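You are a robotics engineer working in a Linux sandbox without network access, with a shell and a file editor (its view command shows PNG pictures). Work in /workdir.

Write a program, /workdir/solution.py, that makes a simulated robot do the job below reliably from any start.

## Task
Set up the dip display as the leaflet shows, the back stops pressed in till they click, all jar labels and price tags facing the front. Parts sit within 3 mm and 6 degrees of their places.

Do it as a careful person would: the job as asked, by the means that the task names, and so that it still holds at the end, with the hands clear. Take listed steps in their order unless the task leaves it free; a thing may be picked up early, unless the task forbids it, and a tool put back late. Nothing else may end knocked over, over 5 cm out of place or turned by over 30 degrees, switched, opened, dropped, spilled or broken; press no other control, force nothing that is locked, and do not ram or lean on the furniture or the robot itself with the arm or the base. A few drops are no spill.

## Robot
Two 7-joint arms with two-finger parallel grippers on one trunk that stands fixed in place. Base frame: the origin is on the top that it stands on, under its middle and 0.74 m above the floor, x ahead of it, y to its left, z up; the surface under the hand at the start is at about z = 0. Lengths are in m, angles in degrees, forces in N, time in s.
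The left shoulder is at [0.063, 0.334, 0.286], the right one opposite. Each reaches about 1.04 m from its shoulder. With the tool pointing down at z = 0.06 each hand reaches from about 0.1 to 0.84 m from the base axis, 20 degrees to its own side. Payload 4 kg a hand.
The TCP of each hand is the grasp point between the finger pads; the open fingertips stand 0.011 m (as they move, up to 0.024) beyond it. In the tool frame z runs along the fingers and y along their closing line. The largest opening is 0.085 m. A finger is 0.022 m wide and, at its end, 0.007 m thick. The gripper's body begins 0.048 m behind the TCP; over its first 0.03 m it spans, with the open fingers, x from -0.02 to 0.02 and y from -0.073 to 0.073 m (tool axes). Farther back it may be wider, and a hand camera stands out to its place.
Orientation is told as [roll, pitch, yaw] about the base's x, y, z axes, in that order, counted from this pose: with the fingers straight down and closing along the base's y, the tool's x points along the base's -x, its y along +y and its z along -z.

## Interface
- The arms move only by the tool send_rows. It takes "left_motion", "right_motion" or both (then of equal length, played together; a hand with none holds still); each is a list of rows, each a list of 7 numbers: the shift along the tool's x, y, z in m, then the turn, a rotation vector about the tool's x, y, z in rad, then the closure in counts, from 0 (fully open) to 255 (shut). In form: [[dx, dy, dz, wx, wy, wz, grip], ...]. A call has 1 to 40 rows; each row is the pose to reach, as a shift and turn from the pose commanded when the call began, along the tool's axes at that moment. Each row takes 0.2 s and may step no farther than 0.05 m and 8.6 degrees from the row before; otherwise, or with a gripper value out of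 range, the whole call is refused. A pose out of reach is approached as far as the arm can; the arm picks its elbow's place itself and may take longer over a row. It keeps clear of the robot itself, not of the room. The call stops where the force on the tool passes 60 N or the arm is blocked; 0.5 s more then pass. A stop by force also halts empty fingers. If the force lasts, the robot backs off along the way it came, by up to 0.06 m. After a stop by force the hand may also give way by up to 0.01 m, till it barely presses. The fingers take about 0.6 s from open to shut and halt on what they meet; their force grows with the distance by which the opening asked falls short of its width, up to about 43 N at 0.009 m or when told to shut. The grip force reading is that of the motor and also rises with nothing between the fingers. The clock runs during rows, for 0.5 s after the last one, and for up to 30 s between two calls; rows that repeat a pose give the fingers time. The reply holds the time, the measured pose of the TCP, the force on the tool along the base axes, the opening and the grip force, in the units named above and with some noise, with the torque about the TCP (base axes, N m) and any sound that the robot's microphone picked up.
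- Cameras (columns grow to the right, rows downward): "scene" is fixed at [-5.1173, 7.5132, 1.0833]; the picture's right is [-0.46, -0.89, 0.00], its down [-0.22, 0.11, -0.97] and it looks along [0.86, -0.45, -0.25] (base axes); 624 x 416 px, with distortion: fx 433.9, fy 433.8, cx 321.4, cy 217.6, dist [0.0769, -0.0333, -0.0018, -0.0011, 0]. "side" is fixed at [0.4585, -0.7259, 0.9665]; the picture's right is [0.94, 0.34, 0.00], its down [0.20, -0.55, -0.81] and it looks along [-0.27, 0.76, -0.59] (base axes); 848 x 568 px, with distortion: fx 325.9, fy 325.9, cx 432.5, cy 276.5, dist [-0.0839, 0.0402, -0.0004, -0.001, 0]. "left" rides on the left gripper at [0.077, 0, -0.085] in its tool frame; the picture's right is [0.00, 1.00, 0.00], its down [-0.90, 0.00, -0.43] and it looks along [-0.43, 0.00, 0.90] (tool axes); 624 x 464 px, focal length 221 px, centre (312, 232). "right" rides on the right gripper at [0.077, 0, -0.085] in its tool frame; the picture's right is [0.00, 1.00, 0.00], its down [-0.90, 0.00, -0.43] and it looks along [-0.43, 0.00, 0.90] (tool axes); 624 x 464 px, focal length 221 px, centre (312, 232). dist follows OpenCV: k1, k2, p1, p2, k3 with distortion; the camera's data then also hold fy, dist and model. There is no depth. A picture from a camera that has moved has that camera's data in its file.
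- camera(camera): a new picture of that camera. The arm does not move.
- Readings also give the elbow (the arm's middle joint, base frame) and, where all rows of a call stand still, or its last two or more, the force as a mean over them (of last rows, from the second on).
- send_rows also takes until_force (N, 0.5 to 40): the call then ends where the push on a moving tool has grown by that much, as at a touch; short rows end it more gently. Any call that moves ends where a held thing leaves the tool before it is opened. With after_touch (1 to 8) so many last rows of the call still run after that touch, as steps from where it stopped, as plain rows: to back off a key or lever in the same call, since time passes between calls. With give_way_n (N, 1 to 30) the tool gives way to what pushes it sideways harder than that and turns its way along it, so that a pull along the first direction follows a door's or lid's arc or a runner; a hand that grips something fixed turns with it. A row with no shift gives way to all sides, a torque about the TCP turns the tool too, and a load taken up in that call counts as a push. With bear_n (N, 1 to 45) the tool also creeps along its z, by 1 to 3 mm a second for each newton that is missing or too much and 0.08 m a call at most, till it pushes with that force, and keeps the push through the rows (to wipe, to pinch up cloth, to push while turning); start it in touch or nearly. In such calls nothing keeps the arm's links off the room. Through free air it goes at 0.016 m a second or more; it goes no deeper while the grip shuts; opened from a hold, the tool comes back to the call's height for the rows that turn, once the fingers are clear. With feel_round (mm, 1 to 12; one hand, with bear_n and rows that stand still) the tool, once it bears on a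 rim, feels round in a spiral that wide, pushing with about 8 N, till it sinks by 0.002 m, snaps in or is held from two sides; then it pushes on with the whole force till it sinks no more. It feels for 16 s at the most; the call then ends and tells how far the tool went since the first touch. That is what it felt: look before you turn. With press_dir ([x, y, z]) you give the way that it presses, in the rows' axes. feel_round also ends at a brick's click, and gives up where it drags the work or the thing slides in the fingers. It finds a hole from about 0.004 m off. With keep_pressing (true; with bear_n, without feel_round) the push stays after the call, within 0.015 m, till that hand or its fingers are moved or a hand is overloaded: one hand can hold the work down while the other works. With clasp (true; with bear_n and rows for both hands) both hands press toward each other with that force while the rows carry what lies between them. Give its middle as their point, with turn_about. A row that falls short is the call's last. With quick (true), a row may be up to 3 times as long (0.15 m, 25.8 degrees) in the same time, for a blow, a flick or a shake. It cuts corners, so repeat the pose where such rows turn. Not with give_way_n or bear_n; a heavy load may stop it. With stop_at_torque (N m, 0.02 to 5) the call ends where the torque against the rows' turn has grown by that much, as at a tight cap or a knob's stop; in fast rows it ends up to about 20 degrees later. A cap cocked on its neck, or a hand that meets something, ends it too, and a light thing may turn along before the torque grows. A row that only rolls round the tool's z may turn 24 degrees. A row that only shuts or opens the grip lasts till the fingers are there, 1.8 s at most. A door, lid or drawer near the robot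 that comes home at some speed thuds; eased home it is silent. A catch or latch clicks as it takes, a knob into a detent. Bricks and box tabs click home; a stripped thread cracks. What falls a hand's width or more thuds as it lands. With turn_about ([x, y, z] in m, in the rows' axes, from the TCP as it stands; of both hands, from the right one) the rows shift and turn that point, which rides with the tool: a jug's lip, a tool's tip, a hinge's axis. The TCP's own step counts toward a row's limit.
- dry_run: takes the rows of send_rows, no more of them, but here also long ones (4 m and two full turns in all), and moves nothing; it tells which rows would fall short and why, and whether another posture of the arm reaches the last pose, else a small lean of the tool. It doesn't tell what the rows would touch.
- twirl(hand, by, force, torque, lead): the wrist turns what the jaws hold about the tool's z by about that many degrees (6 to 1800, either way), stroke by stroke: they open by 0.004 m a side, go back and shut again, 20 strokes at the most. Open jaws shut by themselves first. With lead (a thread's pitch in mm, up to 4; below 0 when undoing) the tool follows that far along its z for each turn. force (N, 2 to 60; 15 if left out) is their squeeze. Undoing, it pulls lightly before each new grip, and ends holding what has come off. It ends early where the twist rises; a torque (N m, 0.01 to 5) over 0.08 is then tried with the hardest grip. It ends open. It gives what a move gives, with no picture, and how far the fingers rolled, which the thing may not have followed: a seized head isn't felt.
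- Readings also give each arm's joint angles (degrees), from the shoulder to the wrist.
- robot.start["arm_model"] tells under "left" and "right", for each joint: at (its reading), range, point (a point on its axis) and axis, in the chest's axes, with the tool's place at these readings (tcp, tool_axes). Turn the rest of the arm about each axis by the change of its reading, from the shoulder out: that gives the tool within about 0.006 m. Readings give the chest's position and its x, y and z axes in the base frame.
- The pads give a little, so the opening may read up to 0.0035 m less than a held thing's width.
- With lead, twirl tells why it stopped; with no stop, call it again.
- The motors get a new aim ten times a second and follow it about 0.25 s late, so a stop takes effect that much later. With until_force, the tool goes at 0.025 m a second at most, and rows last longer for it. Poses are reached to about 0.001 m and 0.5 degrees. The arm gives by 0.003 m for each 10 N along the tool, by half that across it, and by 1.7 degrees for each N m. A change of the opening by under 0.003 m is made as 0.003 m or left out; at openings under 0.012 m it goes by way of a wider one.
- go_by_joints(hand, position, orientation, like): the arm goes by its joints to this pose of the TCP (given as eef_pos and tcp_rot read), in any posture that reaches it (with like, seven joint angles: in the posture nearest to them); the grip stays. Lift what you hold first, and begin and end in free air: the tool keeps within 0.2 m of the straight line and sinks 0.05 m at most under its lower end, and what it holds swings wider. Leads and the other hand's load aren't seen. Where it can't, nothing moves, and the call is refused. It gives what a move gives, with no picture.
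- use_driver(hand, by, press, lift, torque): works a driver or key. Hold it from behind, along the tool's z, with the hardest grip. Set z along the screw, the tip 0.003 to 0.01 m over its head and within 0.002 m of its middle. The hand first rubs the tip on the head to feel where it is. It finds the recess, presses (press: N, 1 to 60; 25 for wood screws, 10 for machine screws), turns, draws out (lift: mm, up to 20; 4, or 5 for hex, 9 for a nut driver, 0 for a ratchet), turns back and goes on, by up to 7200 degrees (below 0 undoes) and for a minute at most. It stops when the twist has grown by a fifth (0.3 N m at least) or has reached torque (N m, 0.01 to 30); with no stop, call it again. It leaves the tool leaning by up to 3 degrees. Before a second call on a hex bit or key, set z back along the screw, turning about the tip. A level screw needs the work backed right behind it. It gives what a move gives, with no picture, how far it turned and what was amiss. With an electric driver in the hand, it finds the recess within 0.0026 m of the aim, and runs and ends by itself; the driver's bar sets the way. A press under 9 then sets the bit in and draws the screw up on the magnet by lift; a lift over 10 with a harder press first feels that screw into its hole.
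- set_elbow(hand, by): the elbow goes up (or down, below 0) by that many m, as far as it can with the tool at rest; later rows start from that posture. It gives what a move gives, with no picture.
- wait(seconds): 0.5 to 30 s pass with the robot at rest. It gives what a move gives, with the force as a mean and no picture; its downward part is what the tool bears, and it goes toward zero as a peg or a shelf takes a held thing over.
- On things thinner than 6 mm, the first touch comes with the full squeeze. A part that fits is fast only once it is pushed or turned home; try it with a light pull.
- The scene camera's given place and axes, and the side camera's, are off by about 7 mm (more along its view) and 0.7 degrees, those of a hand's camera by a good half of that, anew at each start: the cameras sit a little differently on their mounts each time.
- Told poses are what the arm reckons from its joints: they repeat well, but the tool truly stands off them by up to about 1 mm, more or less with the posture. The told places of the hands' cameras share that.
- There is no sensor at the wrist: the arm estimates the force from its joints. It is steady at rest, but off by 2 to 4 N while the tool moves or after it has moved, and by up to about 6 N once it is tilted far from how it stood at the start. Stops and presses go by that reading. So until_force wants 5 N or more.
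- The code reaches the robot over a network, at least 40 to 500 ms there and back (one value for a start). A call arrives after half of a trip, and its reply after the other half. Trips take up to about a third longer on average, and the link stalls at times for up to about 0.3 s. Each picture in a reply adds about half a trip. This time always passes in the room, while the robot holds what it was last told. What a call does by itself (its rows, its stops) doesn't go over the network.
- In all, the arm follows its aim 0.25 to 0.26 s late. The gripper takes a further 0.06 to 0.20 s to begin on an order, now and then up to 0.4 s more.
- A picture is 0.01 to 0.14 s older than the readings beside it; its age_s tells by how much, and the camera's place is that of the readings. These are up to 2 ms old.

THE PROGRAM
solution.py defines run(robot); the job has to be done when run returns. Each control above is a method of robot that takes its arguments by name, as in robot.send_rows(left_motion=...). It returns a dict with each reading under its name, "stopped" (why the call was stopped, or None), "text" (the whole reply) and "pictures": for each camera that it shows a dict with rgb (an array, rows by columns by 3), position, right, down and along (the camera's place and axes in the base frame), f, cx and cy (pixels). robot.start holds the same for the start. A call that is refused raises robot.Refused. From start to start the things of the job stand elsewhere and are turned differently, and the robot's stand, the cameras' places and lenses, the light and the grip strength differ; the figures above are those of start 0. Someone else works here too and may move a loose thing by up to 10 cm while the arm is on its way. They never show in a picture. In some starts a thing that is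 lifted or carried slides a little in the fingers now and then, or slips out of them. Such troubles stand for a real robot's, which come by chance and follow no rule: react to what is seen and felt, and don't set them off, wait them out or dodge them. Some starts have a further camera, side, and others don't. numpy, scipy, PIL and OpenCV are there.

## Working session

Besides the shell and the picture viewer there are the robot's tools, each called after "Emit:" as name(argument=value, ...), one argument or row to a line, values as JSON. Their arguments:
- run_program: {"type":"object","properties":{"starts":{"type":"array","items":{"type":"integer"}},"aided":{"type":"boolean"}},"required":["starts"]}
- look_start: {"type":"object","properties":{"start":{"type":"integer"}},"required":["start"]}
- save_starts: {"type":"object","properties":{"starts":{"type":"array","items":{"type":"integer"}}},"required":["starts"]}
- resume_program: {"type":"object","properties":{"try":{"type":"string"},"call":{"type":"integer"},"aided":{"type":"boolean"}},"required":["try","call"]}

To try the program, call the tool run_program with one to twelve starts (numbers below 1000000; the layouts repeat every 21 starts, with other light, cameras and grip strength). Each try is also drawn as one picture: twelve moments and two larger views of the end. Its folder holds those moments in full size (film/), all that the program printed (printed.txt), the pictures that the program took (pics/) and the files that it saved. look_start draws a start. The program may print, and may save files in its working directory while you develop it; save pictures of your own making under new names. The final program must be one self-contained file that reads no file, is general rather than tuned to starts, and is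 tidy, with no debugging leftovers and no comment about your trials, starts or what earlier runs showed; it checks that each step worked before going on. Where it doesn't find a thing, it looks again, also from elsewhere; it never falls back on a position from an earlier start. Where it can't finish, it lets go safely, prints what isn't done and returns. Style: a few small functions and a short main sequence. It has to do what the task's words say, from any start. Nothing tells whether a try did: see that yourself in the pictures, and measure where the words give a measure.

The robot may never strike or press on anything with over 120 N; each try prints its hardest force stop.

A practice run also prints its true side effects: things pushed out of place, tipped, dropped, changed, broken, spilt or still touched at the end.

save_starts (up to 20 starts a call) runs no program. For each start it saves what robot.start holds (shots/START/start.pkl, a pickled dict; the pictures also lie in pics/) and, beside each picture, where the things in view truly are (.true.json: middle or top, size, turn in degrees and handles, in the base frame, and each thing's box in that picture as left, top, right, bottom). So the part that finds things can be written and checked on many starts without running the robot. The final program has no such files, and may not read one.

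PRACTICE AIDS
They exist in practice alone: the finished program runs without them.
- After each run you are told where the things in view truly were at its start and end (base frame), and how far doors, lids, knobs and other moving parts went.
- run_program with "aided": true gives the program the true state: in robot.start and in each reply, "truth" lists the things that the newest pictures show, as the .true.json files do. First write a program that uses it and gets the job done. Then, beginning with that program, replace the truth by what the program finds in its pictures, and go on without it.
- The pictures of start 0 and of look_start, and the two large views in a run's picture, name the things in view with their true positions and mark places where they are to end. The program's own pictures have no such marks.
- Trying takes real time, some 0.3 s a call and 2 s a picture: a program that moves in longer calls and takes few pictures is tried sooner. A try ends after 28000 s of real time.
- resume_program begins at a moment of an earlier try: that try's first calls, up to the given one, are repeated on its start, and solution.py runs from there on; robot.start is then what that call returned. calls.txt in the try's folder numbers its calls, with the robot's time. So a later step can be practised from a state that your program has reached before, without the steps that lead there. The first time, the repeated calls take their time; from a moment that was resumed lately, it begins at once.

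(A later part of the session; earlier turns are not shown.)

```bash
cd /workdir; cat src/b_arm.py src/d_plan.py
```

```text
# ---------------------------------------------------------------- arms

DOWN = np.diag([1., -1, -1])
LENS = frame([0.077, 0, -0.085], np.array([-0.4307, 0, 0.9025]), np.array([-0.9025, 0, -0.4307]))
WIDEST = 0.085
SLIDE = dict(divider=0.03, fence=0.017, stop=0.028, jar=0.013, tag=0.012, flag=0.035)  # till a part leaves the pads


@functools.cache
def bare_hand(gap_mm):
    return Scene([Body('hand', pose(), solids=gripper(gap_mm))])


def line(start, goal, step=0.04):
    """Poses along the straight way to a goal, as far apart as rows may be."""
    far, turn = apart(start, goal)
    n = int(np.ceil(max(far / step, turn / 8) - 1e-6))
    return [start @ untwist(twist(inv(start) @ goal) * k / n) for k in range(1, n + 1)]


class Arm:
    """One arm: its readings, what it can reach, and its moves."""

    def __init__(self, robot, name):
        model = robot.start['arm_model'][name]
        points = np.vstack([model['point'], model['tcp']]) + robot.start['chest position']
        self.robot, self.name, self.sense = robot, name, np.sign(model['axis'][0][2])
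        self.shoulder = np.r_[points[0, :2], points[1, 2]]
        self.upper, self.fore, self.length = (np.linalg.norm(points[i] - points[i + 2]) for i in (1, 3, 5))
        self.rest = self.unchart([110 * np.sign(self.shoulder[1]), 0.36, 0.34, 0, 0, 0])
        self.mount, self.gain = np.eye(4), np.ones(3, np.float32)
        self.closure, self.clicked = 0, False
        self.held = self.grasp = self.width = None
        self.read(robot.start)

    def read(self, reply):
        turn = Rotation.from_euler('xyz', reply[f'{self.name}_tcp_rot'], degrees=True).as_matrix()
        self.pose = pose(reply[f'{self.name}_eef_pos'], turn @ np.diag([-1., 1, -1]))
        self.gap, self.joints = reply[f'{self.name}_finger_gap'], reply[f'{self.name}_joint angles']
        self.force, self.elbow = np.array(reply[f'{self.name}_ft_force']), np.array(reply[f'{self.name}_elbow'])
        self.clicked = self.clicked or any(sound in reply['text'] for sound in ('snap', 'click'))
        if self.held:
            self.held.pose = self.pose @ inv(self.grasp)
            if self.gap < 0.4 * self.width or 'left the tool' in reply['text']:
                part, self.held = self.held, None
                raise Lost(part, 'has slipped out of the fingers')
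        return reply

    @property
    def idle(self):
        return apart(self.pose, self.rest)[0] < 0.02

    def wrist(self, tools):
        return tools[..., :3, 3] - self.length * tools[..., :3, 2]

    def bodies(self):
        """The hand and the two long links, as they stand now."""
        links = [Body('link', frame(a, b - a, np.cross(b - a, [0.1, 0.2, 1])))
                 for a, b in ((self.shoulder, self.elbow), (self.elbow, self.wrist(self.pose)))]
        return [Body('hand', self.pose, solids=gripper(round(self.gap / MM)))] + links

    def load(self, gap):
        """The hand at its opening and another, with what it holds and as far down as that may slide; tool frame."""
        bodies = [Body('hand', pose(), solids=gripper(round(g / MM))) for g in {self.gap, gap} - {None}]
        if self.held:
            bodies += [self.held.at(inv(self.pose) @ shifted(self.held.pose, -Z * by)) for by in (0, SLIDE[self.held.kind])]
        return Scene(bodies)

    def chart(self, tool):
        """A tool pose as the wrist's bearing and distance, the TCP's height, and the tool's lean and spin."""
        out = self.wrist(tool) - self.shoulder
        bearing = np.degrees(np.arctan2(out[1], out[0]))
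        local = pose(turn=-Z * bearing) @ tool
        lean = np.cross(-Z, local[:3, 2])
        lean *= angle(-Z, local[:3, 2]) / max(np.linalg.norm(lean), 1e-9)
        return np.array([bearing, np.hypot(*out[:2]), tool[2, 3], *lean[:2], yaw_of(pose(turn=-lean) @ local)])

    def unchart(self, chart):
        bearing, radius, height, lean_x, lean_y, spin = chart
        tool = pose(turn=Z * bearing) @ pose(turn=[lean_x, lean_y, 0]) @ pose(turn=Z * spin) @ pose(turn=DOWN)
        tool[:3, 3] = self.shoulder + heading(bearing) * radius + self.length * tool[:3, 2]
        tool[2, 3] = height
        return tool

    def posture(self, tools):
        """Joint angles for one tool pose or many, with the elbow up; nan where it is too near or too far."""
        out = self.wrist(tools) - self.shoulder
        far = np.linalg.norm(out, axis=-1)
        far = np.where((far > 0.25) & (far < 0.72), far, np.nan)
        bend = np.arccos((far ** 2 - self.upper ** 2 - self.fore ** 2) / (2 * self.upper * self.fore))
        lift = np.arccos((far ** 2 + self.upper ** 2 - self.fore ** 2) / (2 * self.upper * far))
        bearing, tilt = np.arctan2(out[..., 1], out[..., 0]), np.arccos(out[..., 2] / far) - lift
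        forearm = Rotation.from_euler('zy', -np.stack([bearing, np.nan_to_num(tilt + bend)], -1)).as_matrix()
        hand = forearm @ tools[..., :3, :3]
        roll, spin = np.arctan2(hand[..., 1, 2], hand[..., 0, 2]), np.arctan2(-hand[..., 2, 1], hand[..., 2, 0])
        flex = np.arccos(hand[..., 2, 2].clip(-1, 1))
        return np.degrees([self.sense * bearing, tilt, 0 * far, bend, -self.sense * roll, flex, -self.sense * spin])

    def elbow_for(self, tool):
        bearing, tilt = self.posture(tool)[:2]
        cos, sin, _ = heading(tilt)
        return self.shoulder + self.upper * (sin * heading(self.sense * bearing) + cos * Z)

    def strain(self, tools):
        """How awkward tool poses are: about 0 if easy, inf if out of reach."""
        joints = self.posture(tools)
        bend, roll, flex, spin = np.abs(joints[3:])
        yaw = np.degrees(np.arctan2(tools[..., 1, 0] + tools[..., 0, 1], tools[..., 0, 0] - tools[..., 1, 1]))
        wound = np.abs((yaw - self.sense * joints[0] + 180) % 360 - 180)
        over = np.array([(bend - 125) / 18.7, (42 - bend) / 20, (flex - 95) / 17, (30 - flex) / 30, (roll - 60) / 60,
                         (spin - 125) / 42, (wound - 125) / 42]).clip(0)
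        return np.where(over.max(0) <= 1, (over ** 2).sum(0) + (80 - bend).clip(0) / 100, np.inf)

    def links_clear(self, tool, scene):
        """Whether the elbow and the forearm keep off the scene."""
        elbow = self.elbow_for(tool)
        return np.isnan(elbow).any() or scene.distance(np.linspace(elbow, self.wrist(tool), 8), 0.07) > 0.06

    def rows(self, path):
        """Rows along a path; their turns go on past half a turn."""
        rows, turn = [], np.zeros(3)
        for six in (twist(inv(self.pose) @ p) for p in path):
            turns = six[3:], six[3:] - 2 * np.pi * unit(six[3:] + 1e-12)
            turn = min(turns, key=lambda t: np.linalg.norm(t - turn))
            rows.append([*six[:3].tolist(), *turn.tolist(), self.closure])
        return rows

    def can_follow(self, path):
        reply = self.robot.dry_run(**{f'{self.name}_motion': self.rows(path)})
        return 'fall short' not in reply['text']

    def send(self, path, **options):
        return self.read(self.robot.send_rows(**{f'{self.name}_motion': self.rows(path)}, **options))

    def move(self, goal, step=0.04):
        self.follow(line(self.pose, goal, step))

    def attempt(self, path, slack=0.008, **options):
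        """Follow a path as far as the arm can; whether it got through. If not, the rest is no longer commanded."""
        stopped = self.send(path, **options)['stopped']
        far, turn = apart(self.pose, path[-1])
        if not stopped and (far > slack or turn > 3):
            self.send(line(self.pose, self.pose @ inv(path[-1]) @ self.pose))
        return not stopped and far <= slack and turn <= 3

    def follow(self, path):
        for first in range(0, len(path), 20):
            if not self.attempt(path[first:first + 20]):
                raise Trouble(f'the {self.name} hand did not get through')

    def settle(self, goal):
        """Move to a goal and take out what the arm falls short."""
        for _ in range(3):
            self.move(goal)
            far, turn = apart(self.pose, goal)
            if far < 0.00025 and turn < 0.2:
                break

    def nudge(self, by):
        """Shift the commanded pose, which differs from the measured one while the tool bears on something."""
        return self.send(line(self.pose, shifted(self.pose, by)) or [self.pose])

    def probe(self, goal, force):
        """Go slowly toward a goal till the tool meets this force; how far short it ended."""
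        self.attempt(line(self.pose, goal, max(0.005, apart(self.pose, goal)[0] / 39)) or [goal], 0.002, until_force=force)
        return apart(self.pose, goal)[0]

    def feel(self, reach):
        """Bear down lightly and feel round for a slot, this many mm wide; whether the held part is in one."""
        reply = self.send([self.pose] * 3, bear_n=9, feel_round=reach, press_dir=(-self.pose[2, :3]).tolist())
        return 'it sank' in (reply['stopped'] or '')

    def fingers(self, gap):
        closure = self.closure if gap is None else int(np.clip(round(255 * (1 - gap / WIDEST)), 0, 255))
        if closure != self.closure:
            self.closure = closure
            self.send([self.pose] * 2)

    def raise_elbow(self):
        """Plans count on the elbow being up, and rows let it wander."""
        sag = self.elbow_for(self.pose)[2] - self.elbow[2]
        if sag > 0.015:
            self.read(self.robot.set_elbow(hand=self.name, by=float(sag)))

    def arc(self, start, goal, bulge):
        """Poses from start to goal round the shoulder, turning the way that the last joint allows."""
        a, b = self.chart(start), self.chart(goal)
        wound = self.sense * (self.joints[6] + self.joints[4] * np.cos(np.radians(self.joints[5])))
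        a[5] += 360 * round((wound - a[5]) / 360)

        def poses(n):
            return [self.unchart(a + (b - a) * t + np.eye(6)[1] * bulge * 4 * t * (1 - t))
                    for t in np.linspace(0, 1, n + 1)]

        longest = max(max(apart(p, q) / np.array([0.035, 7])) for p, q in itertools.pairwise(poses(8)))
        return poses(int(8 * longest) + 1)

    def travel(self, goal, gap, things, robot):
        """Rise, set the fingers, cross at the least height that clears the things and the robot, and come down."""
        self.raise_elbow()
        load = self.load(gap)
        near = min(robot.clearance(load, p, 0.01) for p in (self.pose, goal)) - 0.002
        if apart(self.pose, goal)[0] < 0.012 and apart(self.pose, goal)[1] < 5:
            self.move(goal)
            return self.fingers(gap)
        for bulge, slant in ((0, 0), (0, 0.5), (-0.07, 0), (0.07, 0), (0.07, 0.5)):
            for height in min(self.pose[2, 3], goal[2, 3]) + np.r_[0:0.2:0.02, 0.2:0.31:0.05]:
                start, end = (shifted(p, (Z - slant * p[:3, 2] * [1, 1, 0]) * max(0, height - p[2, 3]))
                              for p in (self.pose, goal))
                path = self.arc(start, end, bulge)
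                if all(things.clearance(load, p) > 0.015 and robot.clearance(load, p, 0.01) > near
                       and self.links_clear(p, things) for p in path):
                    if self.can_follow(path[::len(path) // 30 + 1] + [end, goal]):
                        self.move(start)
                        self.fingers(gap)
                        self.follow(path[1:])
                        return self.descend(goal)
                    break
        return self.swing(goal, gap)

    def swing(self, goal, gap):
        """Change the arm's posture high above the table, then come down to the goal."""
        high = 0.36 if self.held else 0.3
        self.attempt(line(self.pose, shifted(self.pose, Z * max(0.001, high - 0.06 - self.pose[2, 3]))))
        self.fingers(gap)
        above = next((p for p in (shifted(goal, Z * max(0, h - goal[2, 3])) for h in (high, 0.25, 0.2))
                      if np.isfinite(self.posture(p)).all()), None)
        if above is None:
            raise Trouble(f'the {self.name} hand finds no way')
        turn = Rotation.from_matrix(above[:3, :3] @ np.diag([-1., 1, -1])).as_euler('xyz', degrees=True)
        try:
            self.read(self.robot.go_by_joints(hand=self.name, position=above[:3, 3].tolist(), orientation=turn.tolist(),
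                                              like=self.posture(above).tolist()))
        except self.robot.Refused as why:
            raise Trouble(f'the {self.name} hand finds no way: {why}')
        self.descend(goal)

    def descend(self, goal):
        """Come down to a goal; slowly among the things, or with a part in hand, which may hang lower than it did."""
        if not self.held:
            self.move(shifted(goal, Z * max(0, min(0.13, self.pose[2, 3]) - goal[2, 3])))
        if self.pose[2, 3] > goal[2, 3] + 0.002 and self.probe(goal, 12) > 0.008 and not self.held:
            raise Trouble(f'something is in the way of the {self.name} hand')


# ---------------------------------------------------------------- grasps

# Ways to pinch each kind: closing axis, width, points between the pads, their distance from the fingertips, cost.
PINCHES = dict(
    divider=[(Y, 4, [(0, 0, 32)], 10, 0), (Y, 4, [(x, 0, 34) for x in (-30, 30)], 10, 1),
             (Y, 4, [(x, 0, 34) for x in (-55, 55)], 10, 2.5), (Z, 40, [(x, 0, 32) for x in (-28, 0, 28)], 1, 2)],
    fence=[(X, 4, [(0, 0, 26)], 9, 0), (X, 4, [(0, y, 28) for y in (0, -68, 68)], 8, 2.5),
           (Z, 34, [(0, y, 17) for y in (-45, 0, 45)], 1, 2)],
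    stop=[(Y, 12, [(1, 0, 36)], 10, 0), (Y, 12, [(4, 0, 32), (2, 0, 42), (7, 0, 34)], 8, 1),
          (Y, 44, [(-14.5, 0, 45), (-14.5, 0, 57)], 0.5, 4), (X, 3, [(-14.5, y, 52) for y in (-20, 20)], 8, 3),
          (X, 3, [(-14.5, y, 57) for y in (-22, 22)], 5, 4)],
    tag=[(X, 9, [(0, 0, 28)], 9, 0), (X, 9, [(0, 0, 36)], 6, 0.5), (X, 9, [(0, y, 36) for y in (-12, 12)], 6, 1),
         (X, 9, [(0, y, 36) for y in (-22, 22)], 6, 1.5), (Y, 56, [(0, 0, 32), (0, 0, 34), (1.5, 0, 34)], 2, 1.5),
         *[(heading(a), 56, [(0.5, 0, 36), (1.5, 0, 38)], 2, 3) for a in (85, 95)], (Y, 56, [(x, 0, 26) for x in (-2.5, 2.5)], 0.5, 4),
         (Z, 42, [(x, 0, 21) for x in (-2.5, 2.5)], 0.5, 4)],
    flag=[(X, 4, [(0, 0, 130)], 10, 0), (X, 4, [(0, y, 135) for y in (-25, 25)], 10, 2),
          (Y, 12, [(0, 0, z) for z in (50, 75)], 1, 3)],
    jar=[(heading(a), w, [(0, 0, z)], depth, cost) for a in range(0, 180, 15)
         for w, z, depth, cost in ((46, 67, 6.5, 0), (54, 35, 10, 3))])
# Points on top of each kind, where the shut fingertips press it home.
TOPS = dict(divider=[(0, 0, 52)], fence=[(0, 0, 34)], stop=[(1, 0, 54)], tag=[(0, y, 42) for y in (0, -20, 20)])
TWO_FACED = ('divider', 'fence', 'flag')
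BACK = 0.045


def opening(width):
    """How wide the fingers open round a part."""
    return width + (0.005 if width > 0.055 else 0.010 if width > 0.005 else 0.012)


class Grasp:
    """A tool pose in a part's frame, with the width between the fingers."""

    def __init__(self, where, width, cost):
        self.pose, self.width, self.cost = where, width, cost

    def hand(self, opened=True):
        return bare_hand(round((opening(self.width) if opened else self.width) / MM))


@functools.cache
def grasps(kind):
    out = []
    for closing, width, points, depth, cost in PINCHES[kind]:
        for point, lean, side in itertools.product(points, range(4, 360, 5) if kind == 'tag' else range(0, 360, 10), (-1, 1)):
            along = apply(pose(turn=closing * lean), X if closing[2] else -Z)
            place = np.array(point) * MM + along * (depth * MM - tip(width * MM))
            out.append(Grasp(frame(place, along, side * closing), width * MM, cost))
    return out


@functools.cache
def presses(kind):
    leans = [Z * 0] + [heading(a) * lean for a in range(0, 360, 45) for lean in (12, 24, 34)]
    return np.array([pose(np.array(point) * MM, lean) @ pose(Z * tip(0), Z * yaw) @ pose(turn=DOWN)
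                     for point, lean, yaw in itertools.product(TOPS[kind], leans, range(0, 360, 45))])


def backed(tool, by=BACK):
    return shifted(tool, -by * tool[:3, 2])


def effort(arm, tools):
    """The cost of tool poses, as far as the arm goes."""
    lean = np.degrees(np.arccos((-tools[..., 2, 2]).clip(-1, 1)))
    return np.where(lean > 72, np.inf, (lean / 25) ** 2 + 2 * arm.strain(tools))


@functools.lru_cache(50000)
def tightness(arm, grasp, part, scene):
    """The cost of the narrowest gap while the hand comes to a part or leaves it; inf if it can't."""
    tool = part.pose @ grasp.pose
    high = shifted(tool, Z * 0.09 - (0.03 * tool[:3, 2] * [1, 1, 0] if part.kind == 'tag' else 0))
    hovers = backed(tool), shifted(tool, Z * 0.03), high
    if arm.strain(np.array(hovers)).max() == np.inf or not arm.links_clear(tool, scene):
        return np.inf
    opened = [backed(tool, by) for by in (0, 0.015, 0.03, BACK)] + [shifted(hovers[0], Z * 0.04)]
    itself = Scene([part])
    ways = ([(scene, grasp.hand(), p) for p in opened] + [(scene, grasp.hand(False), p) for p in hovers[1:]]
            + [(itself, grasp.hand(), p) for p in opened[:2]])
    least = 0.005
    for others, hand, place in ways:
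        gap = others.clearance(hand, place, least)
        least = least if others is itself and gap > MM else gap
        if least < -0.002:
            return np.inf
    return 2 * (1 - least / 0.005) ** 2 + 10 * max(0, 1 - least / 0.0015)


def best_grasp(room, scene, start, end, limit):
    """The best (cost, arm, grasp) for a part that stands as at `start` and then as at `end`, if under a limit."""
    options, rough = grasps(start.kind), []
    poses = np.array([g.pose for g in options])
    for arm in room.arms:
        costs = [g.cost + arm.idle for g in options] + effort(arm, start.pose @ poses) + effort(arm, end.pose @ poses)
        rough += [(costs[k], arm, options[k]) for k in np.flatnonzero(costs < limit) if (arm, options[k]) not in room.banned]
    best = limit, None, None
    for cost, arm, grasp in sorted(rough, key=lambda option: option[0]):
        for part in (end, start):
            cost += tightness(arm, grasp, part, scene) if cost < best[0] else 0
        best = (cost, arm, grasp) if cost < best[0] else best
    return best if best[1] else (np.inf, None, None)


def releases(part, seat):
    """The (cost, part as it is let go) for a seat. A tag may be tipped forward in its slot, for room, and drop home."""
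    if part.kind in TWO_FACED:
        return [(0, part.at(seat)), (4, part.at(seat @ pose(turn=Z * 180)))]
    if part.kind != 'tag' or seat[2, 3] < 2 * MM or not part.at(seat).upright:
        return [(0, part.at(seat))]
    mouth = pose(Z * 0.01)
    return [(0.4 * k, part.at(seat @ mouth @ pose(turn=-Y * tipped) @ inv(mouth) @ pose(Z * short * MM)))
            for k, (tipped, short) in enumerate(((0, 0), (0, 4), (3, 2), (0, 6.5), (6, 4), (1, 6.5), (-1, 6.5), (-2, 6.5)))]


def stands(part, room):
    """The (cost, pose) of places where a part can be left for a new grip: free seats, or the bare table."""
    seats = [(3, seat) for seat in room.free_seats(part) if part.kind != 'jar']
    if part.kind not in ('jar', 'tag'):
        return seats
    if part.upright:
        yaws = (0, -60, 60) if part.kind == 'tag' else (0, 120, -120)
        return seats + [(6, pose(spot, Z * yaw)) for spot in room.free_spots(part) for yaw in yaws]
    rests = [rest for rest in part.rests() if rest[2, 2] > min(part.pose[2, 2] + 0.5, 0.9)]
    return [(-20 * rest[2, 2], pose(spot, Z * yaw) @ rest) for rest in rests for spot in room.free_spots(part)
            for yaw in range(0, 360, 30)]


Move = collections.namedtuple('Move', 'cost part arm grasp seat', defaults=[None] * 4)


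def next_move(room, part, goal):
    """The best move toward a goal: there at once, or to a stand on the way. A fallen jar or tag is first set up."""
    def hop(start, k, limit):
        move = Move(np.inf)
        for extra, end in ends[k]:
            cost, arm, grasp = best_grasp(room, scene, start, end, min(limit, move.cost) - extra)
            move = Move(cost + extra, part, arm, grasp, seats[k][1]) if arm else move
        return move

    scene, here, seats = room.scene(part), part.at(part.pose), [(0, goal)] + stands(part, room)
    ends, fallen = [releases(part, seat) for _, seat in seats], part.kind in ('jar', 'tag') and not part.upright
    best = Move(np.inf) if fallen else hop(here, 0, np.inf)
    for k, (extra, stand) in list(enumerate(seats))[1:] if best.cost > 9 else ():
        first = hop(here, k, best.cost - extra)
        if first.arm:
            cost = first.cost + extra + (0 if fallen else hop(part.at(stand), 0, best.cost - extra - first.cost).cost)
            best = first._replace(cost=cost) if cost < best.cost else best
    return best


def ways_in(room, arm, seat):
    """The poses in which the held part can be let go over a seat, gripped as it is now; the best first."""
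    grasp, scene = Grasp(arm.grasp, arm.width, 0), room.scene(arm.held)
    costs = {end: extra + effort(arm, end.pose @ arm.grasp) + tightness(arm, grasp, end, scene)
             + apart(arm.pose, end.pose @ arm.grasp)[1] / 90 for extra, end in releases(arm.held, seat)}
    ends = [end.pose for end in sorted(costs, key=costs.get) if costs[end] < np.inf]
    if not ends:
        raise Trouble(f'there is no room to set down the {arm.held}')
    return [end for end in ends if apart(end, ends[0])[1] < 90]


def best_press(room, part, failed):
    """The arm, and the tool pose in the part's frame, with which shut fingertips best touch its top; unlike those that failed."""
    scene, itself, hand, tops = room.scene(part), Scene([part]), bare_hand(0), part.pose @ presses(part.kind)
    options = [(cost + arm.idle, arm, top) for arm in room.arms for cost, top in zip(effort(arm, tops), tops)]
    best = np.inf, None, None
    for cost, arm, top in sorted(options, key=lambda option: option[0]):
        if cost < min(best[0], 7) and all(apart(top, part.pose @ tool)[1] > 25 for tool in failed):
            tools = [shifted(top, Z * h) for h in np.arange(0, 0.008, 0.0005)]
            tool = next((t for t in tools if itself.clearance(hand, t, MM) > -0.0002), None)
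            ways = [] if tool is None else [shifted(tool, Z * h) for h in (-0.003, 0.015, 0.03)]
            gap = min((scene.clearance(hand, t, 0.005) * (arm.strain(t) < np.inf) for t in ways), default=0)
            cost += 4 * (1 - gap / 0.005) if gap > MM else np.inf
            best = (cost, arm, inv(part.pose) @ tool) if cost < best[0] else best
    if not best[1]:
        raise Trouble(f'no hand can press the {part}')
    return best[1:]


def viewpoint(arm, target, far, scene, dislike):
    """The best (cost, arm, tool pose) for seeing a point from about this far; `dislike` rates a camera pose."""
    options = []
    leans = [Z * 0] + [heading(a) * 25 for a in range(0, 360, 90)]
    for yaw, lean, slant, more in itertools.product(range(0, 360, 20), leans, (0, 20, 45), (0, 0.04, 0.08)):
        turn = pose(turn=lean) @ pose(turn=Z * yaw) @ pose(turn=DOWN)
        tool = shifted(turn, target - apply(turn, LENS[:3, 3] + (far + more) * apply(pose(turn=-Y * slant), Z)))
        if (strain := arm.strain(tool)) < np.inf:
            options.append((2 * strain + dislike(tool @ LENS) + 15 * more + apart(arm.pose, tool)[1] / 120, tool))
    hand = bare_hand(round(WIDEST / MM))
    for cost, tool in sorted(options, key=lambda option: option[0]):
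        eye = apply(tool, LENS[:3, 3])
        if (scene.clearance(hand, tool) > 0.018 and arm.links_clear(tool, scene)
                and scene.distance(np.linspace(eye, target, 12)[:6], 0.01) > 0):
            return cost, arm, tool
    return np.inf, arm, None
```

```bash
cd /workdir; cat src/e_room.py src/e_s_find.py src/f_work.py
```

```text
# ---------------------------------------------------------------- the room

YAWS = range(-48, 49, 6)


def from_above(target, earlier=(), slant=0):
    """Rates a camera pose: it should see a point at this slant from above, and not as the earlier views did."""
    return lambda camera: (abs(angle(camera[:3, 3] - target, Z) - slant) / 15
                           - min((angle(camera[:3, 3] - target, v.pose[:3, 3] - target) for v in earlier), default=0) / 15)


class Room:
    """The robot and what it knows of the things round it."""

    def __init__(self, robot):
        self.robot, self.arms = robot, [Arm(robot, name) for name in ('left', 'right')]
        self.frame = [Body('trunk', pose())] + [Body('column', pose(arm.shoulder)) for arm in self.arms]
        self.things = [Body('table', pose(X * 0.24)), Body('backdrop', pose(X * 0.24))]
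        self.banned, self.searching = set(), True

    def one(self, kind):
        return next(b for b in self.things if b.kind == kind)

    def region(self, margin):
        """The low and the high corner of the table's free top, less a margin."""
        corners = apply(self.one('table').pose, [(-0.3, -0.645, 0), (0.32, 0.645, 0)])[:, :2]
        return corners[0] + margin, corners[1] - margin

    def others(self, bodies):
        return [b for b in self.things if b not in bodies]

    def group(self, body):
        """A body's holder with all that stands in it."""
        holder = body.holder or body
        return [holder] + [b for b in self.things if b.holder is holder]

    def scene(self, *without):
        return Scene(self.others(without) + self.frame)

    def other(self, arm):
        return self.arms[1 - self.arms.index(arm)]

    def holder_at(self, seat):
        return next((b for b in self.things if b.kind in SEATS and Scene([b]).distance(seat[None, :3, 3], 0.01) < MM), None)

    def free_seats(self, part):
        seats = [self.one(holder).pose @ seat.pose for holder in SEATS for seat in SEATS[holder] if seat.kind == part.kind]
        return [seat for seat in seats if all(apart(seat, b.pose)[0] > 0.02 for b in self.things if b.kind == part.kind)]

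    def free_spots(self, part):
        """A few places on the table with much room round them."""
        low, high = self.region(0.1)
        spots = grid_over(np.maximum(low, (0.16, -0.44)), np.minimum(high, 0.44), 0.04).reshape(-1, 3)
        scene, best = self.scene(part, self.one('table')), []
        spaces = np.array([scene.distance(np.array([spot + Z * z for z in (0.005, 0.06)]), 0.11) for spot in spots])
        for k in np.argsort(np.abs(spots[:, 1]) / 10 - spaces):
            if spaces[k] > 0.05 and all(np.linalg.norm(spots[k] - other) > 0.1 for other in best):
                best.append(spots[k])
        return best[:3]

    def obstacles(self, arm):
        """What a hand keeps clear of on its way. Loose jars, and all that is still sought, may stand anywhere."""
        return self.others([arm.held]) + [Body('unknown' if self.searching else 'jar height', pose())]

    def go(self, arm, tool, gap=None):
        """Bring a hand to a pose and opening, with the other hand out of the way."""
        other = self.other(arm)
        for mover, *goal in [(other, other.rest, WIDEST)] * (not other.idle) + [(arm, tool, gap)]:
            mover.travel(*goal, Scene(self.obstacles(mover)), Scene(self.frame + self.other(mover).bodies()))

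    def look(self, arm):
        picture = self.robot.camera(camera=arm.name)['pictures'][arm.name]
        return View(picture, arm, self.frame + arm.bodies()[:1] + self.other(arm).bodies())

    def peek(self, target, far, dislike, arms=None):
        """Take a picture of a point from a good place."""
        options = [viewpoint(arm, target, far, Scene(self.obstacles(arm) + self.frame), dislike)
                   for arm in arms or self.arms]
        _, arm, tool = min(options, key=lambda o: o[0] + o[1].idle)
        if tool is None:
            raise Trouble('found no place to look from')
        self.go(arm, tool, WIDEST)
        return self.look(arm)

    def sweep(self, radius, bearings):
        """Pictures of the whole top from high above."""
        views = []
        for arm, bearing in itertools.product(self.arms, bearings):
            self.go(arm, arm.unchart([bearing * np.sign(arm.shoulder[1]), radius, 0.38, 0, 0, 0]), WIDEST)
            views.append(self.look(arm))
        return views

    def places(self, views, bodies, yaws):
        """Copies of bodies given about their origin at the few free places where the views best seem to show them."""
        taken = self.scene()
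        trials = ([b.at(where @ b.pose) for b in bodies] for _, where in search(views, bodies, *self.region(0), yaws))
        return itertools.islice((t for t in trials if taken.distance(np.array([b.middle for b in t]), 0.01) > 0.002 and (
            not t[0].colour or t[0].colour == colour_of(views, t[0], self.things))), 4)

    def discover(self, views, bodies, yaws, most=3):
        """Add bodies to the things where the views show them; look from elsewhere if they don't."""
        for radius in (0.22, 0.4, None):
            best = 0.4, None
            for trial in self.places(views, bodies, yaws):
                clearest = sorted(views, key=lambda v: -clarity(v, trial, self.things))[:most]
                share, count = fit(clearest, trial, self.things, spreads((8, 8, 0), (0, 0, 4)), (7, 4, 2, 2))
                best = max(best, (share * count / (count + 20), trial), key=lambda option: option[0])
                if best[0] > 0.6:
                    break
            if found := best[1]:
                for part in found[1:]:
                    part.holder = found[0]
                self.things += found
                return found[0]
            if radius:
                views += self.sweep(radius, (-50, -10, 30, 70))
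        raise Trouble(f'cannot find the {bodies[0]}')

    def survey(self):
        """Find the base, calibrate the hand cameras on it, then find all the parts."""
        self.go(self.arms[0], self.arms[0].rest)
        views = self.sweep(0.3, (65, 15, -35))
        for arm in self.arms:
            white_balance(arm, [v for v in views if v.arm is arm])
        base = self.discover(views, [Body('base', pose())], YAWS, most=1)
        self.one('table').pose = self.one('backdrop').pose = base.pose
        for arm in self.arms[::-1]:
            own = []
            for _ in range(4):
                own.append(self.peek(base.pose[:3, 3], 0.28, lambda camera: angle(camera[:3, 3] - base.pose[:3, 3], Z) / 20
                                     - min((apart(camera, v.pose)[1] for v in own), default=0) / 15, [arm]))
            views += own
        if calibrate(self.arms, views, base, [self.one('table')]) < 0.5:
            raise Trouble('the cameras do not make out the base')
        self.one('table').pose = self.one('backdrop').pose = base.pose
        for holder in ('rack', 'board'):
            self.discover(views, [Body(holder, pose())] + SEATS[holder], YAWS)
        for colour in list(LANES) * 2:
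            self.discover(views, [Body('jar', pose(), colour)], [0])
        self.searching = False

    def review(self, view, also=None):
        """Check that the loose jars near a view still stand where they did, and note what it shows of their labels."""
        for jar in self.things:
            if jar.kind == 'jar' and (jar is also or not jar.holder) and apart(view.pose, jar.pose)[0] < 0.36:
                trial, others = jar.at(jar.pose), self.others([jar])
                share, count = fit([view], [trial], others, spreads((3, 3, 0), 0), (7, 4, 2))
                if count > 25 and (share < 0.3 or apart(trial.pose, jar.pose)[0] > 0.006):
                    raise Lost(jar, 'has been moved')
                if count > 25 and share > 0.55:
                    jar.label += label_profile(view, trial, others)

    def resting(self, views, part, spot):
        """The part as it has most likely come to rest near a spot, or None."""
        maps = [stray_patch(view, part, self.things) for view in views]
        middle = patch_middle(views, maps, spot[:2] - 0.06, spot[:2] + 0.06)
        trials = [part.at(seat) for seat in self.free_seats(part) if apart(seat, pose(spot))[0] < 0.15]
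        best, scene = (10, None), self.scene()
        for trial in trials + ([] if middle is None else list(outlines(views, maps, part, middle))):
            share, count = fit_resting(views, trial, self.things)
            if abs(scene.clearance(Scene([trial]), pose())) < 0.004:
                best = max(best, (count * (share - 0.35), trial), key=lambda option: option[0])
        return best[1]

    def refind(self, thing):
        """Look for a thing from several sides round the place where it was last, then everywhere."""
        group = self.group(thing) if thing.kind in SEATS else [thing]
        self.things, self.searching = self.others(group), True
        spot = thing.middle * [1, 1, 0]
        views = [self.peek(spot, 0.3, from_above(spot))]
        if thing.kind in SEATS:
            self.discover(views, [b.at(inv(thing.pose) @ b.pose) for b in group], YAWS)
        else:
            for radius in (0.3, 0.22, 0.4, None):
                middle = patch_middle(views, [stray_patch(view, thing, self.things) for view in views], *self.region(0))
                aim, close = spot if middle is None else middle, []
                for _ in range(3):
                    close.append(self.peek(aim, 0.26, from_above(aim, close, 30)))
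                if found := self.resting(close, thing, aim):
                    break
                if not radius:
                    raise Trouble(f'cannot find the {thing}')
                views = self.sweep(radius, (-35, 15, 65))
            found.holder = self.holder_at(found.pose) if found.kind != 'jar' and found.upright else None
            self.things.append(found)
        self.searching = False


# ---------------------------------------------------------------- handling parts

SUNK = dict(divider=0.012, stop=0.012, fence=0.014, tag=0.01, flag=0.015)  # below the rim of the slot


def align(room, view, body):
    """Fit a body, with its holder and all in that, to a close view; how the group moved."""
    group, before = room.group(body), body.pose
    turn = 0, 0, 0 if body.kind == 'jar' and body.upright else 2
    if group[0].kind in SEATS:
        level = pose(group[0].pose[:3, 3] * [1, 1, 0], Z * yaw_of(group[0].pose)) @ inv(group[0].pose)
        turn = 0.12, 0.12, 0.7
        for member in group:
            member.pose = level @ member.pose
    share, count = fit([view], group, room.others(group), spreads((2, 2, 0.5), turn), (7, 4, 2, 2), pose(group[0].middle))
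    if group[0].kind != 'base' and count > 20 and share < 0.3:
        raise Lost(group[0], 'is not where it was')
    return body.pose @ inv(before)


def measure(room, view, part):
    """Where a view shows a part near its believed pose: a copy of it there."""
    seen = part.at(part.pose)
    spread = spreads((3, 3, 0), 0) if part.kind == 'jar' else spreads((1, 1, 4), (2, 2, 0.5))
    share, count = fit([view], [seen], room.others([part]), spread, (9, 6, 3, 2), pose(part.middle))
    if count > 20 and share < 0.35:
        raise Lost(part, 'is not where it should be')
    return seen


def face(room, jar, most):
    """Find how a jar is turned, with so many looks at where an end of its label is likely to be; whether that did it."""
    cameras, things = [], Scene(room.others([jar]))
    while (odds := read_label(jar))[5:-4].sum() > 0.001:
        if len(cameras) == most:
            return False
        ends = (np.roll(odds, 180 - LABEL) + np.roll(odds, 180 + LABEL)).reshape(-1, 5).sum(1)

        def dislike(camera):
            weight = legibility(camera[:3, 3], jar, things, np.s_[::3, 2::5])[2].mean(0)
            return (5 * any(apart(camera, c)[0] < 0.05 for c in cameras)
                    - 12 * ends @ (weight / (weight + jar.label[3, 2::5] + 0.3)))

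        view = room.peek(jar.pose[:3, 3] + Z * 0.03, 0.24, dislike)
        cameras.append(view.pose)
        room.review(view, jar)
    return True


def pick(room, arm, part, grasp):
    """Take a part and lift it clear of its seat."""
    room.go(arm, backed(part.pose @ grasp.pose), opening(grasp.width))
    view = room.look(arm)
    room.review(view)
    align(room, view, part)
    measure(room, view, part)
    tool = part.pose @ grasp.pose
    arm.move(backed(tool, 0.025))
    if arm.probe(tool, 10) < 0.003:
        arm.settle(tool)
        arm.fingers(0)
    if abs(arm.gap - grasp.width) > 0.004:
        arm.fingers(opening(grasp.width))
        arm.move(backed(tool))
        raise Trouble(f'the fingers missed the {part}')
    along_pads = twist(inv(tool) @ arm.pose) * [1, 0, 1, 0, 1, part.kind == 'jar']
    arm.held, arm.grasp, arm.width = part, inv(part.pose) @ tool @ untwist(along_pads), grasp.width
    part.holder = None
    arm.move(shifted(tool, Z * 0.025), 0.007)


def hover(room, arm, end):
    """The tool pose above a seat from which the held part can be moved about, even if it has slid."""
    things, part = Scene(room.others([arm.held])), Scene([arm.held.at(pose())])
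    rise = next((h for h in np.arange(0.015, 0.09, 0.005) if things.clearance(part, shifted(end, Z * h)) > 0.006), 0.09)
    tool = end @ arm.grasp
    return shifted(tool, Z * (rise + SLIDE[arm.held.kind]) - 0.012 * tool[:3, 2] * [1, 1, 0])


def over(arm, tool):
    """A tool pose moved to the height at which the hand is."""
    return shifted(tool, Z * (arm.pose[2, 3] - tool[2, 3]))


def insert(arm, tool, short):
    """Lower the held part into a slot, to end this much short of its floor; feel round for it from the rim."""
    kind = arm.held.kind
    arm.probe(shifted(tool, -Z * (0 if short > MM else 0.012)), 12)
    for reach in (5, 10, None):
        if arm.pose[2, 3] - tool[2, 3] < max(0.0015, SUNK[kind] / 2 - short) or reach and arm.feel(reach):
            return arm.settle(over(arm, tool)) if kind == 'flag' else None
        arm.nudge(Z * 0.003)
        arm.settle(over(arm, tool))
        arm.probe(tool, 12)
    arm.move(shifted(arm.pose, Z * 0.02))
    raise Trouble(f'the {arm.held} does not go in')


def stand(arm, tool):
    """Set the held part on a top, again and again till it is on its spot, for no slot guides it."""
    aim = tool
    for _ in range(4):
        arm.probe(shifted(aim, -Z * 0.012), 10)
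        off = (arm.pose - tool)[:3, 3]
        if off[2] > SLIDE[arm.held.kind] + 0.004:
            raise Trouble(f'something is in the way of the {arm.held}')
        if np.hypot(*off[:2]) < 0.0006 or arm.held.kind != 'jar':
            break
        aim = over(arm, tool)
        arm.move(shifted(aim, Z * 0.003))


def let_go(arm):
    part, arm.held = arm.held, None
    arm.fingers(opening(arm.width))
    arm.move(backed(arm.pose), 0.015)
    return part


def put(room, arm, seat):
    """Set the held part into a seat, or on the table, and let it go."""
    part, holder = arm.held, room.holder_at(seat)
    room.go(arm, hover(room, arm, ways_in(room, arm, seat)[0]))
    if holder:
        seat = align(room, room.look(arm), holder) @ seat
    for end in ways_in(room, arm, seat):
        tool = end @ arm.grasp
        if arm.can_follow([over(arm, tool), shifted(tool, Z * 0.005), tool]):
            break
    else:
        raise Trouble(f'the hand cannot lower the {part}')
    arm.settle(over(arm, tool))
    arm.clicked = False
    if holder and part.kind in SUNK:
        insert(arm, tool, apart(end, seat)[0])
    else:
        stand(arm, tool)
    part.pose, part.holder = seat, holder
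    let_go(arm)


def set_aside(room, arm):
    """Leave the held part on the bare table, however it hangs in the fingers."""
    tools = [shifted(arm.pose, spot + Z * 0.12 - arm.held.middle) for spot in room.free_spots(arm.held)]
    with contextlib.suppress(Trouble):
        room.go(arm, min(tools, key=arm.strain, default=arm.pose))
        arm.probe(shifted(arm.pose, -Z * arm.held.middle[2]), 8)
    return let_go(arm)


def push(arm, free, most):
    """From a touch, bear down harder and harder, till there is a click or this force; then ease off."""
    sunk = np.zeros(3)
    while not arm.clicked and np.linalg.norm(arm.force) < most and sunk[2] > -0.06:
        force = arm.force - free
        step = np.r_[force[:2] * 0.0002, -0.005 if force[2] < 30 else -0.002]
        sunk += step
        if arm.nudge(step)['stopped']:
            return
    arm.nudge(-sunk)


def reach_top(room, part):
    """Bring shut fingertips over a part; the arm, and the tool pose in the part's frame at which they touch it."""
    failed = []
    while True:
        arm, touch = best_press(room, part, failed)
        with contextlib.suppress(Trouble):
            room.go(arm, shifted(part.pose @ touch, Z * 0.03), 0)
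            return arm, touch
        failed.append(touch)


def press(room, part):
    """Press a part home with the shut fingertips: a stop till it clicks, others till their top is at its height."""
    arm, touch = reach_top(room, part)
    align(room, room.look(arm), part)
    tool = part.pose @ touch
    arm.settle(shifted(tool, Z * 0.015))
    free, arm.clicked = arm.force, False
    arm.probe(shifted(tool, -Z * 0.012), 10)
    if arm.pose[2, 3] - tool[2, 3] > (-0.004 if part.kind == 'stop' else 0.002):
        push(arm, free, 53 if part.kind == 'stop' else 20)
    proud = arm.pose[2, 3] - tool[2, 3]
    arm.nudge(Z * 0.002)
    arm.move(shifted(tool, Z * 0.03))
    if proud < -0.004:
        raise Lost(part, 'is not in its slot')
    if part.kind == 'stop' and not arm.clicked or proud > 0.003:
        part.pose = shifted(part.pose, Z * max(proud, 0))
        raise Trouble(f'the {part} does not go home')


def inspect(room, view, part):
    """Check in a view that a part sits where it was set on the base; if not, note where it is."""
    seen = measure(room, view, part)
    off = (seen.pose - part.pose)[:3, 3]
    if part.kind == 'jar' and np.linalg.norm(off) > 0.002:
        part.pose, part.seat = seen.pose, None
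        raise Trouble(f'the {part} is {np.linalg.norm(off) / MM:.0f} mm out of place')
    return off


def check_label(room, jar):
    """Check that a jar's label faces the way that it was meant to."""
    before = jar.pose
    jar.label = np.zeros_like(jar.label)
    jar.label[4] = -(((np.arange(360) + 180) % 360 - 180) / 6) ** 2 / 2
    face(room, jar, 2)
    turn = apart(before, jar.pose)[1]
    if turn > 3.5:
        raise Trouble(f'the label of the {jar} is turned by {turn:.0f} degrees')
    jar.pose = before
    return turn


# ---------------------------------------------------------------- the job

def plan(room, seat, goal):
    """The next move that brings a spare part of the right kind toward a seat."""
    parts = sorted((b for b in room.things if str(b) == str(seat) and not b.seat),
                   key=lambda b: apart(b.pose, goal)[0] + (not b.upright))
    if seat.kind == 'jar' or apart(parts[0].pose, goal)[0] < 0.02:
        parts = parts[:1]
    if seat.kind == 'jar' and parts[0].upright and not parts[0].holder and not face(room, parts[0], 8):
        raise Trouble(f'cannot make out the label of the {seat}')
    move = min((next_move(room, part, goal) for part in parts), key=lambda m: m.cost)
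    if not move.part:
        room.banned.clear()
        raise Trouble(f'no hand can bring the {seat} to its place')
    return move


def carry(room, part, arm, grasp, place):
    """Pick and put. If that fails, the grip isn't tried again and the part goes back to its holder."""
    origin, holder = part.pose, part.holder
    try:
        pick(room, arm, part, grasp)
        put(room, arm, place)
    except Lost:
        raise
    except Trouble:
        room.banned |= {(arm, g) for g in grasps(part.kind) if g.width == grasp.width and apart(g.pose, grasp.pose)[1] < 12}
        if arm.held and holder:
            put(room, arm, origin)
        raise


def fill(room, seat):
    """Move a part to a seat on the base and make sure that it sits there, or move it to a stand on the way."""
    goal = room.one('base').pose @ seat.pose
    _, part, arm, grasp, place = plan(room, seat, goal)
    carry(room, part, arm, grasp, place)
    if place is not goal:
        return None if part.holder else room.refind(part)
    if part.kind == 'jar':
        view = room.look(arm)
        align(room, view, part)
        inspect(room, view, part)
        check_label(room, part)
    elif part.kind in TOPS and not (part.kind == 'stop' and arm.clicked):
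        press(room, part)
    part.seat = seat
    room.banned.clear()


def check(room):
    """Look at the display from above: all that was set must still be in its place."""
    base = room.one('base')
    view = room.peek(base.middle, 0.3, from_above(base.middle))
    align(room, view, base)
    for part in room.group(base)[1:]:
        inspect(room, view, part)


def empty(room, seats):
    return [seat for seat in seats if not any(b.seat is seat for b in room.things)]


def complete(room, steps):
    """Fill the seats of these steps in their order, the one nearest to a shoulder first, and mend any mishap."""
    mishaps, base = collections.Counter(), room.one('base').pose

    def rank(seat):
        return mishaps[seat] // 2 + min(np.hypot(*((base @ seat.pose)[:3, 3] - arm.shoulder)[:2]) for arm in room.arms)

    for _ in range(40):
        seat = next((min(seats, key=rank) for step in steps if (seats := empty(room, step))), None)
        try:
            if not seat:
                return check(room)
            fill(room, seat)
        except Trouble as why:
            print('Mishap:', why)
            mishaps[seat] += 1
            if mishaps[seat] > 8:
                break
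            lost = [set_aside(room, arm) for arm in room.arms if arm.held]
            for part in lost + ([why.part] if isinstance(why, Lost) else []):
                room.refind(part)
    raise Trouble('too many mishaps')


def run(robot):
    room = Room(robot)
    try:
        room.survey()
        for count in range(1, len(STEPS) + 1):
            complete(room, STEPS[:count])
    except (Trouble, robot.Refused) as why:
        print(f'Stopped: {why}. Not done:', ', '.join(map(str, empty(room, SEATS['base']))))
    with contextlib.suppress(Trouble, robot.Refused):
        for arm in sorted(room.arms, key=lambda a: not a.held):
            if arm.held:
                set_aside(room, arm)
        room.go(room.arms[0], room.arms[0].rest, WIDEST)
```

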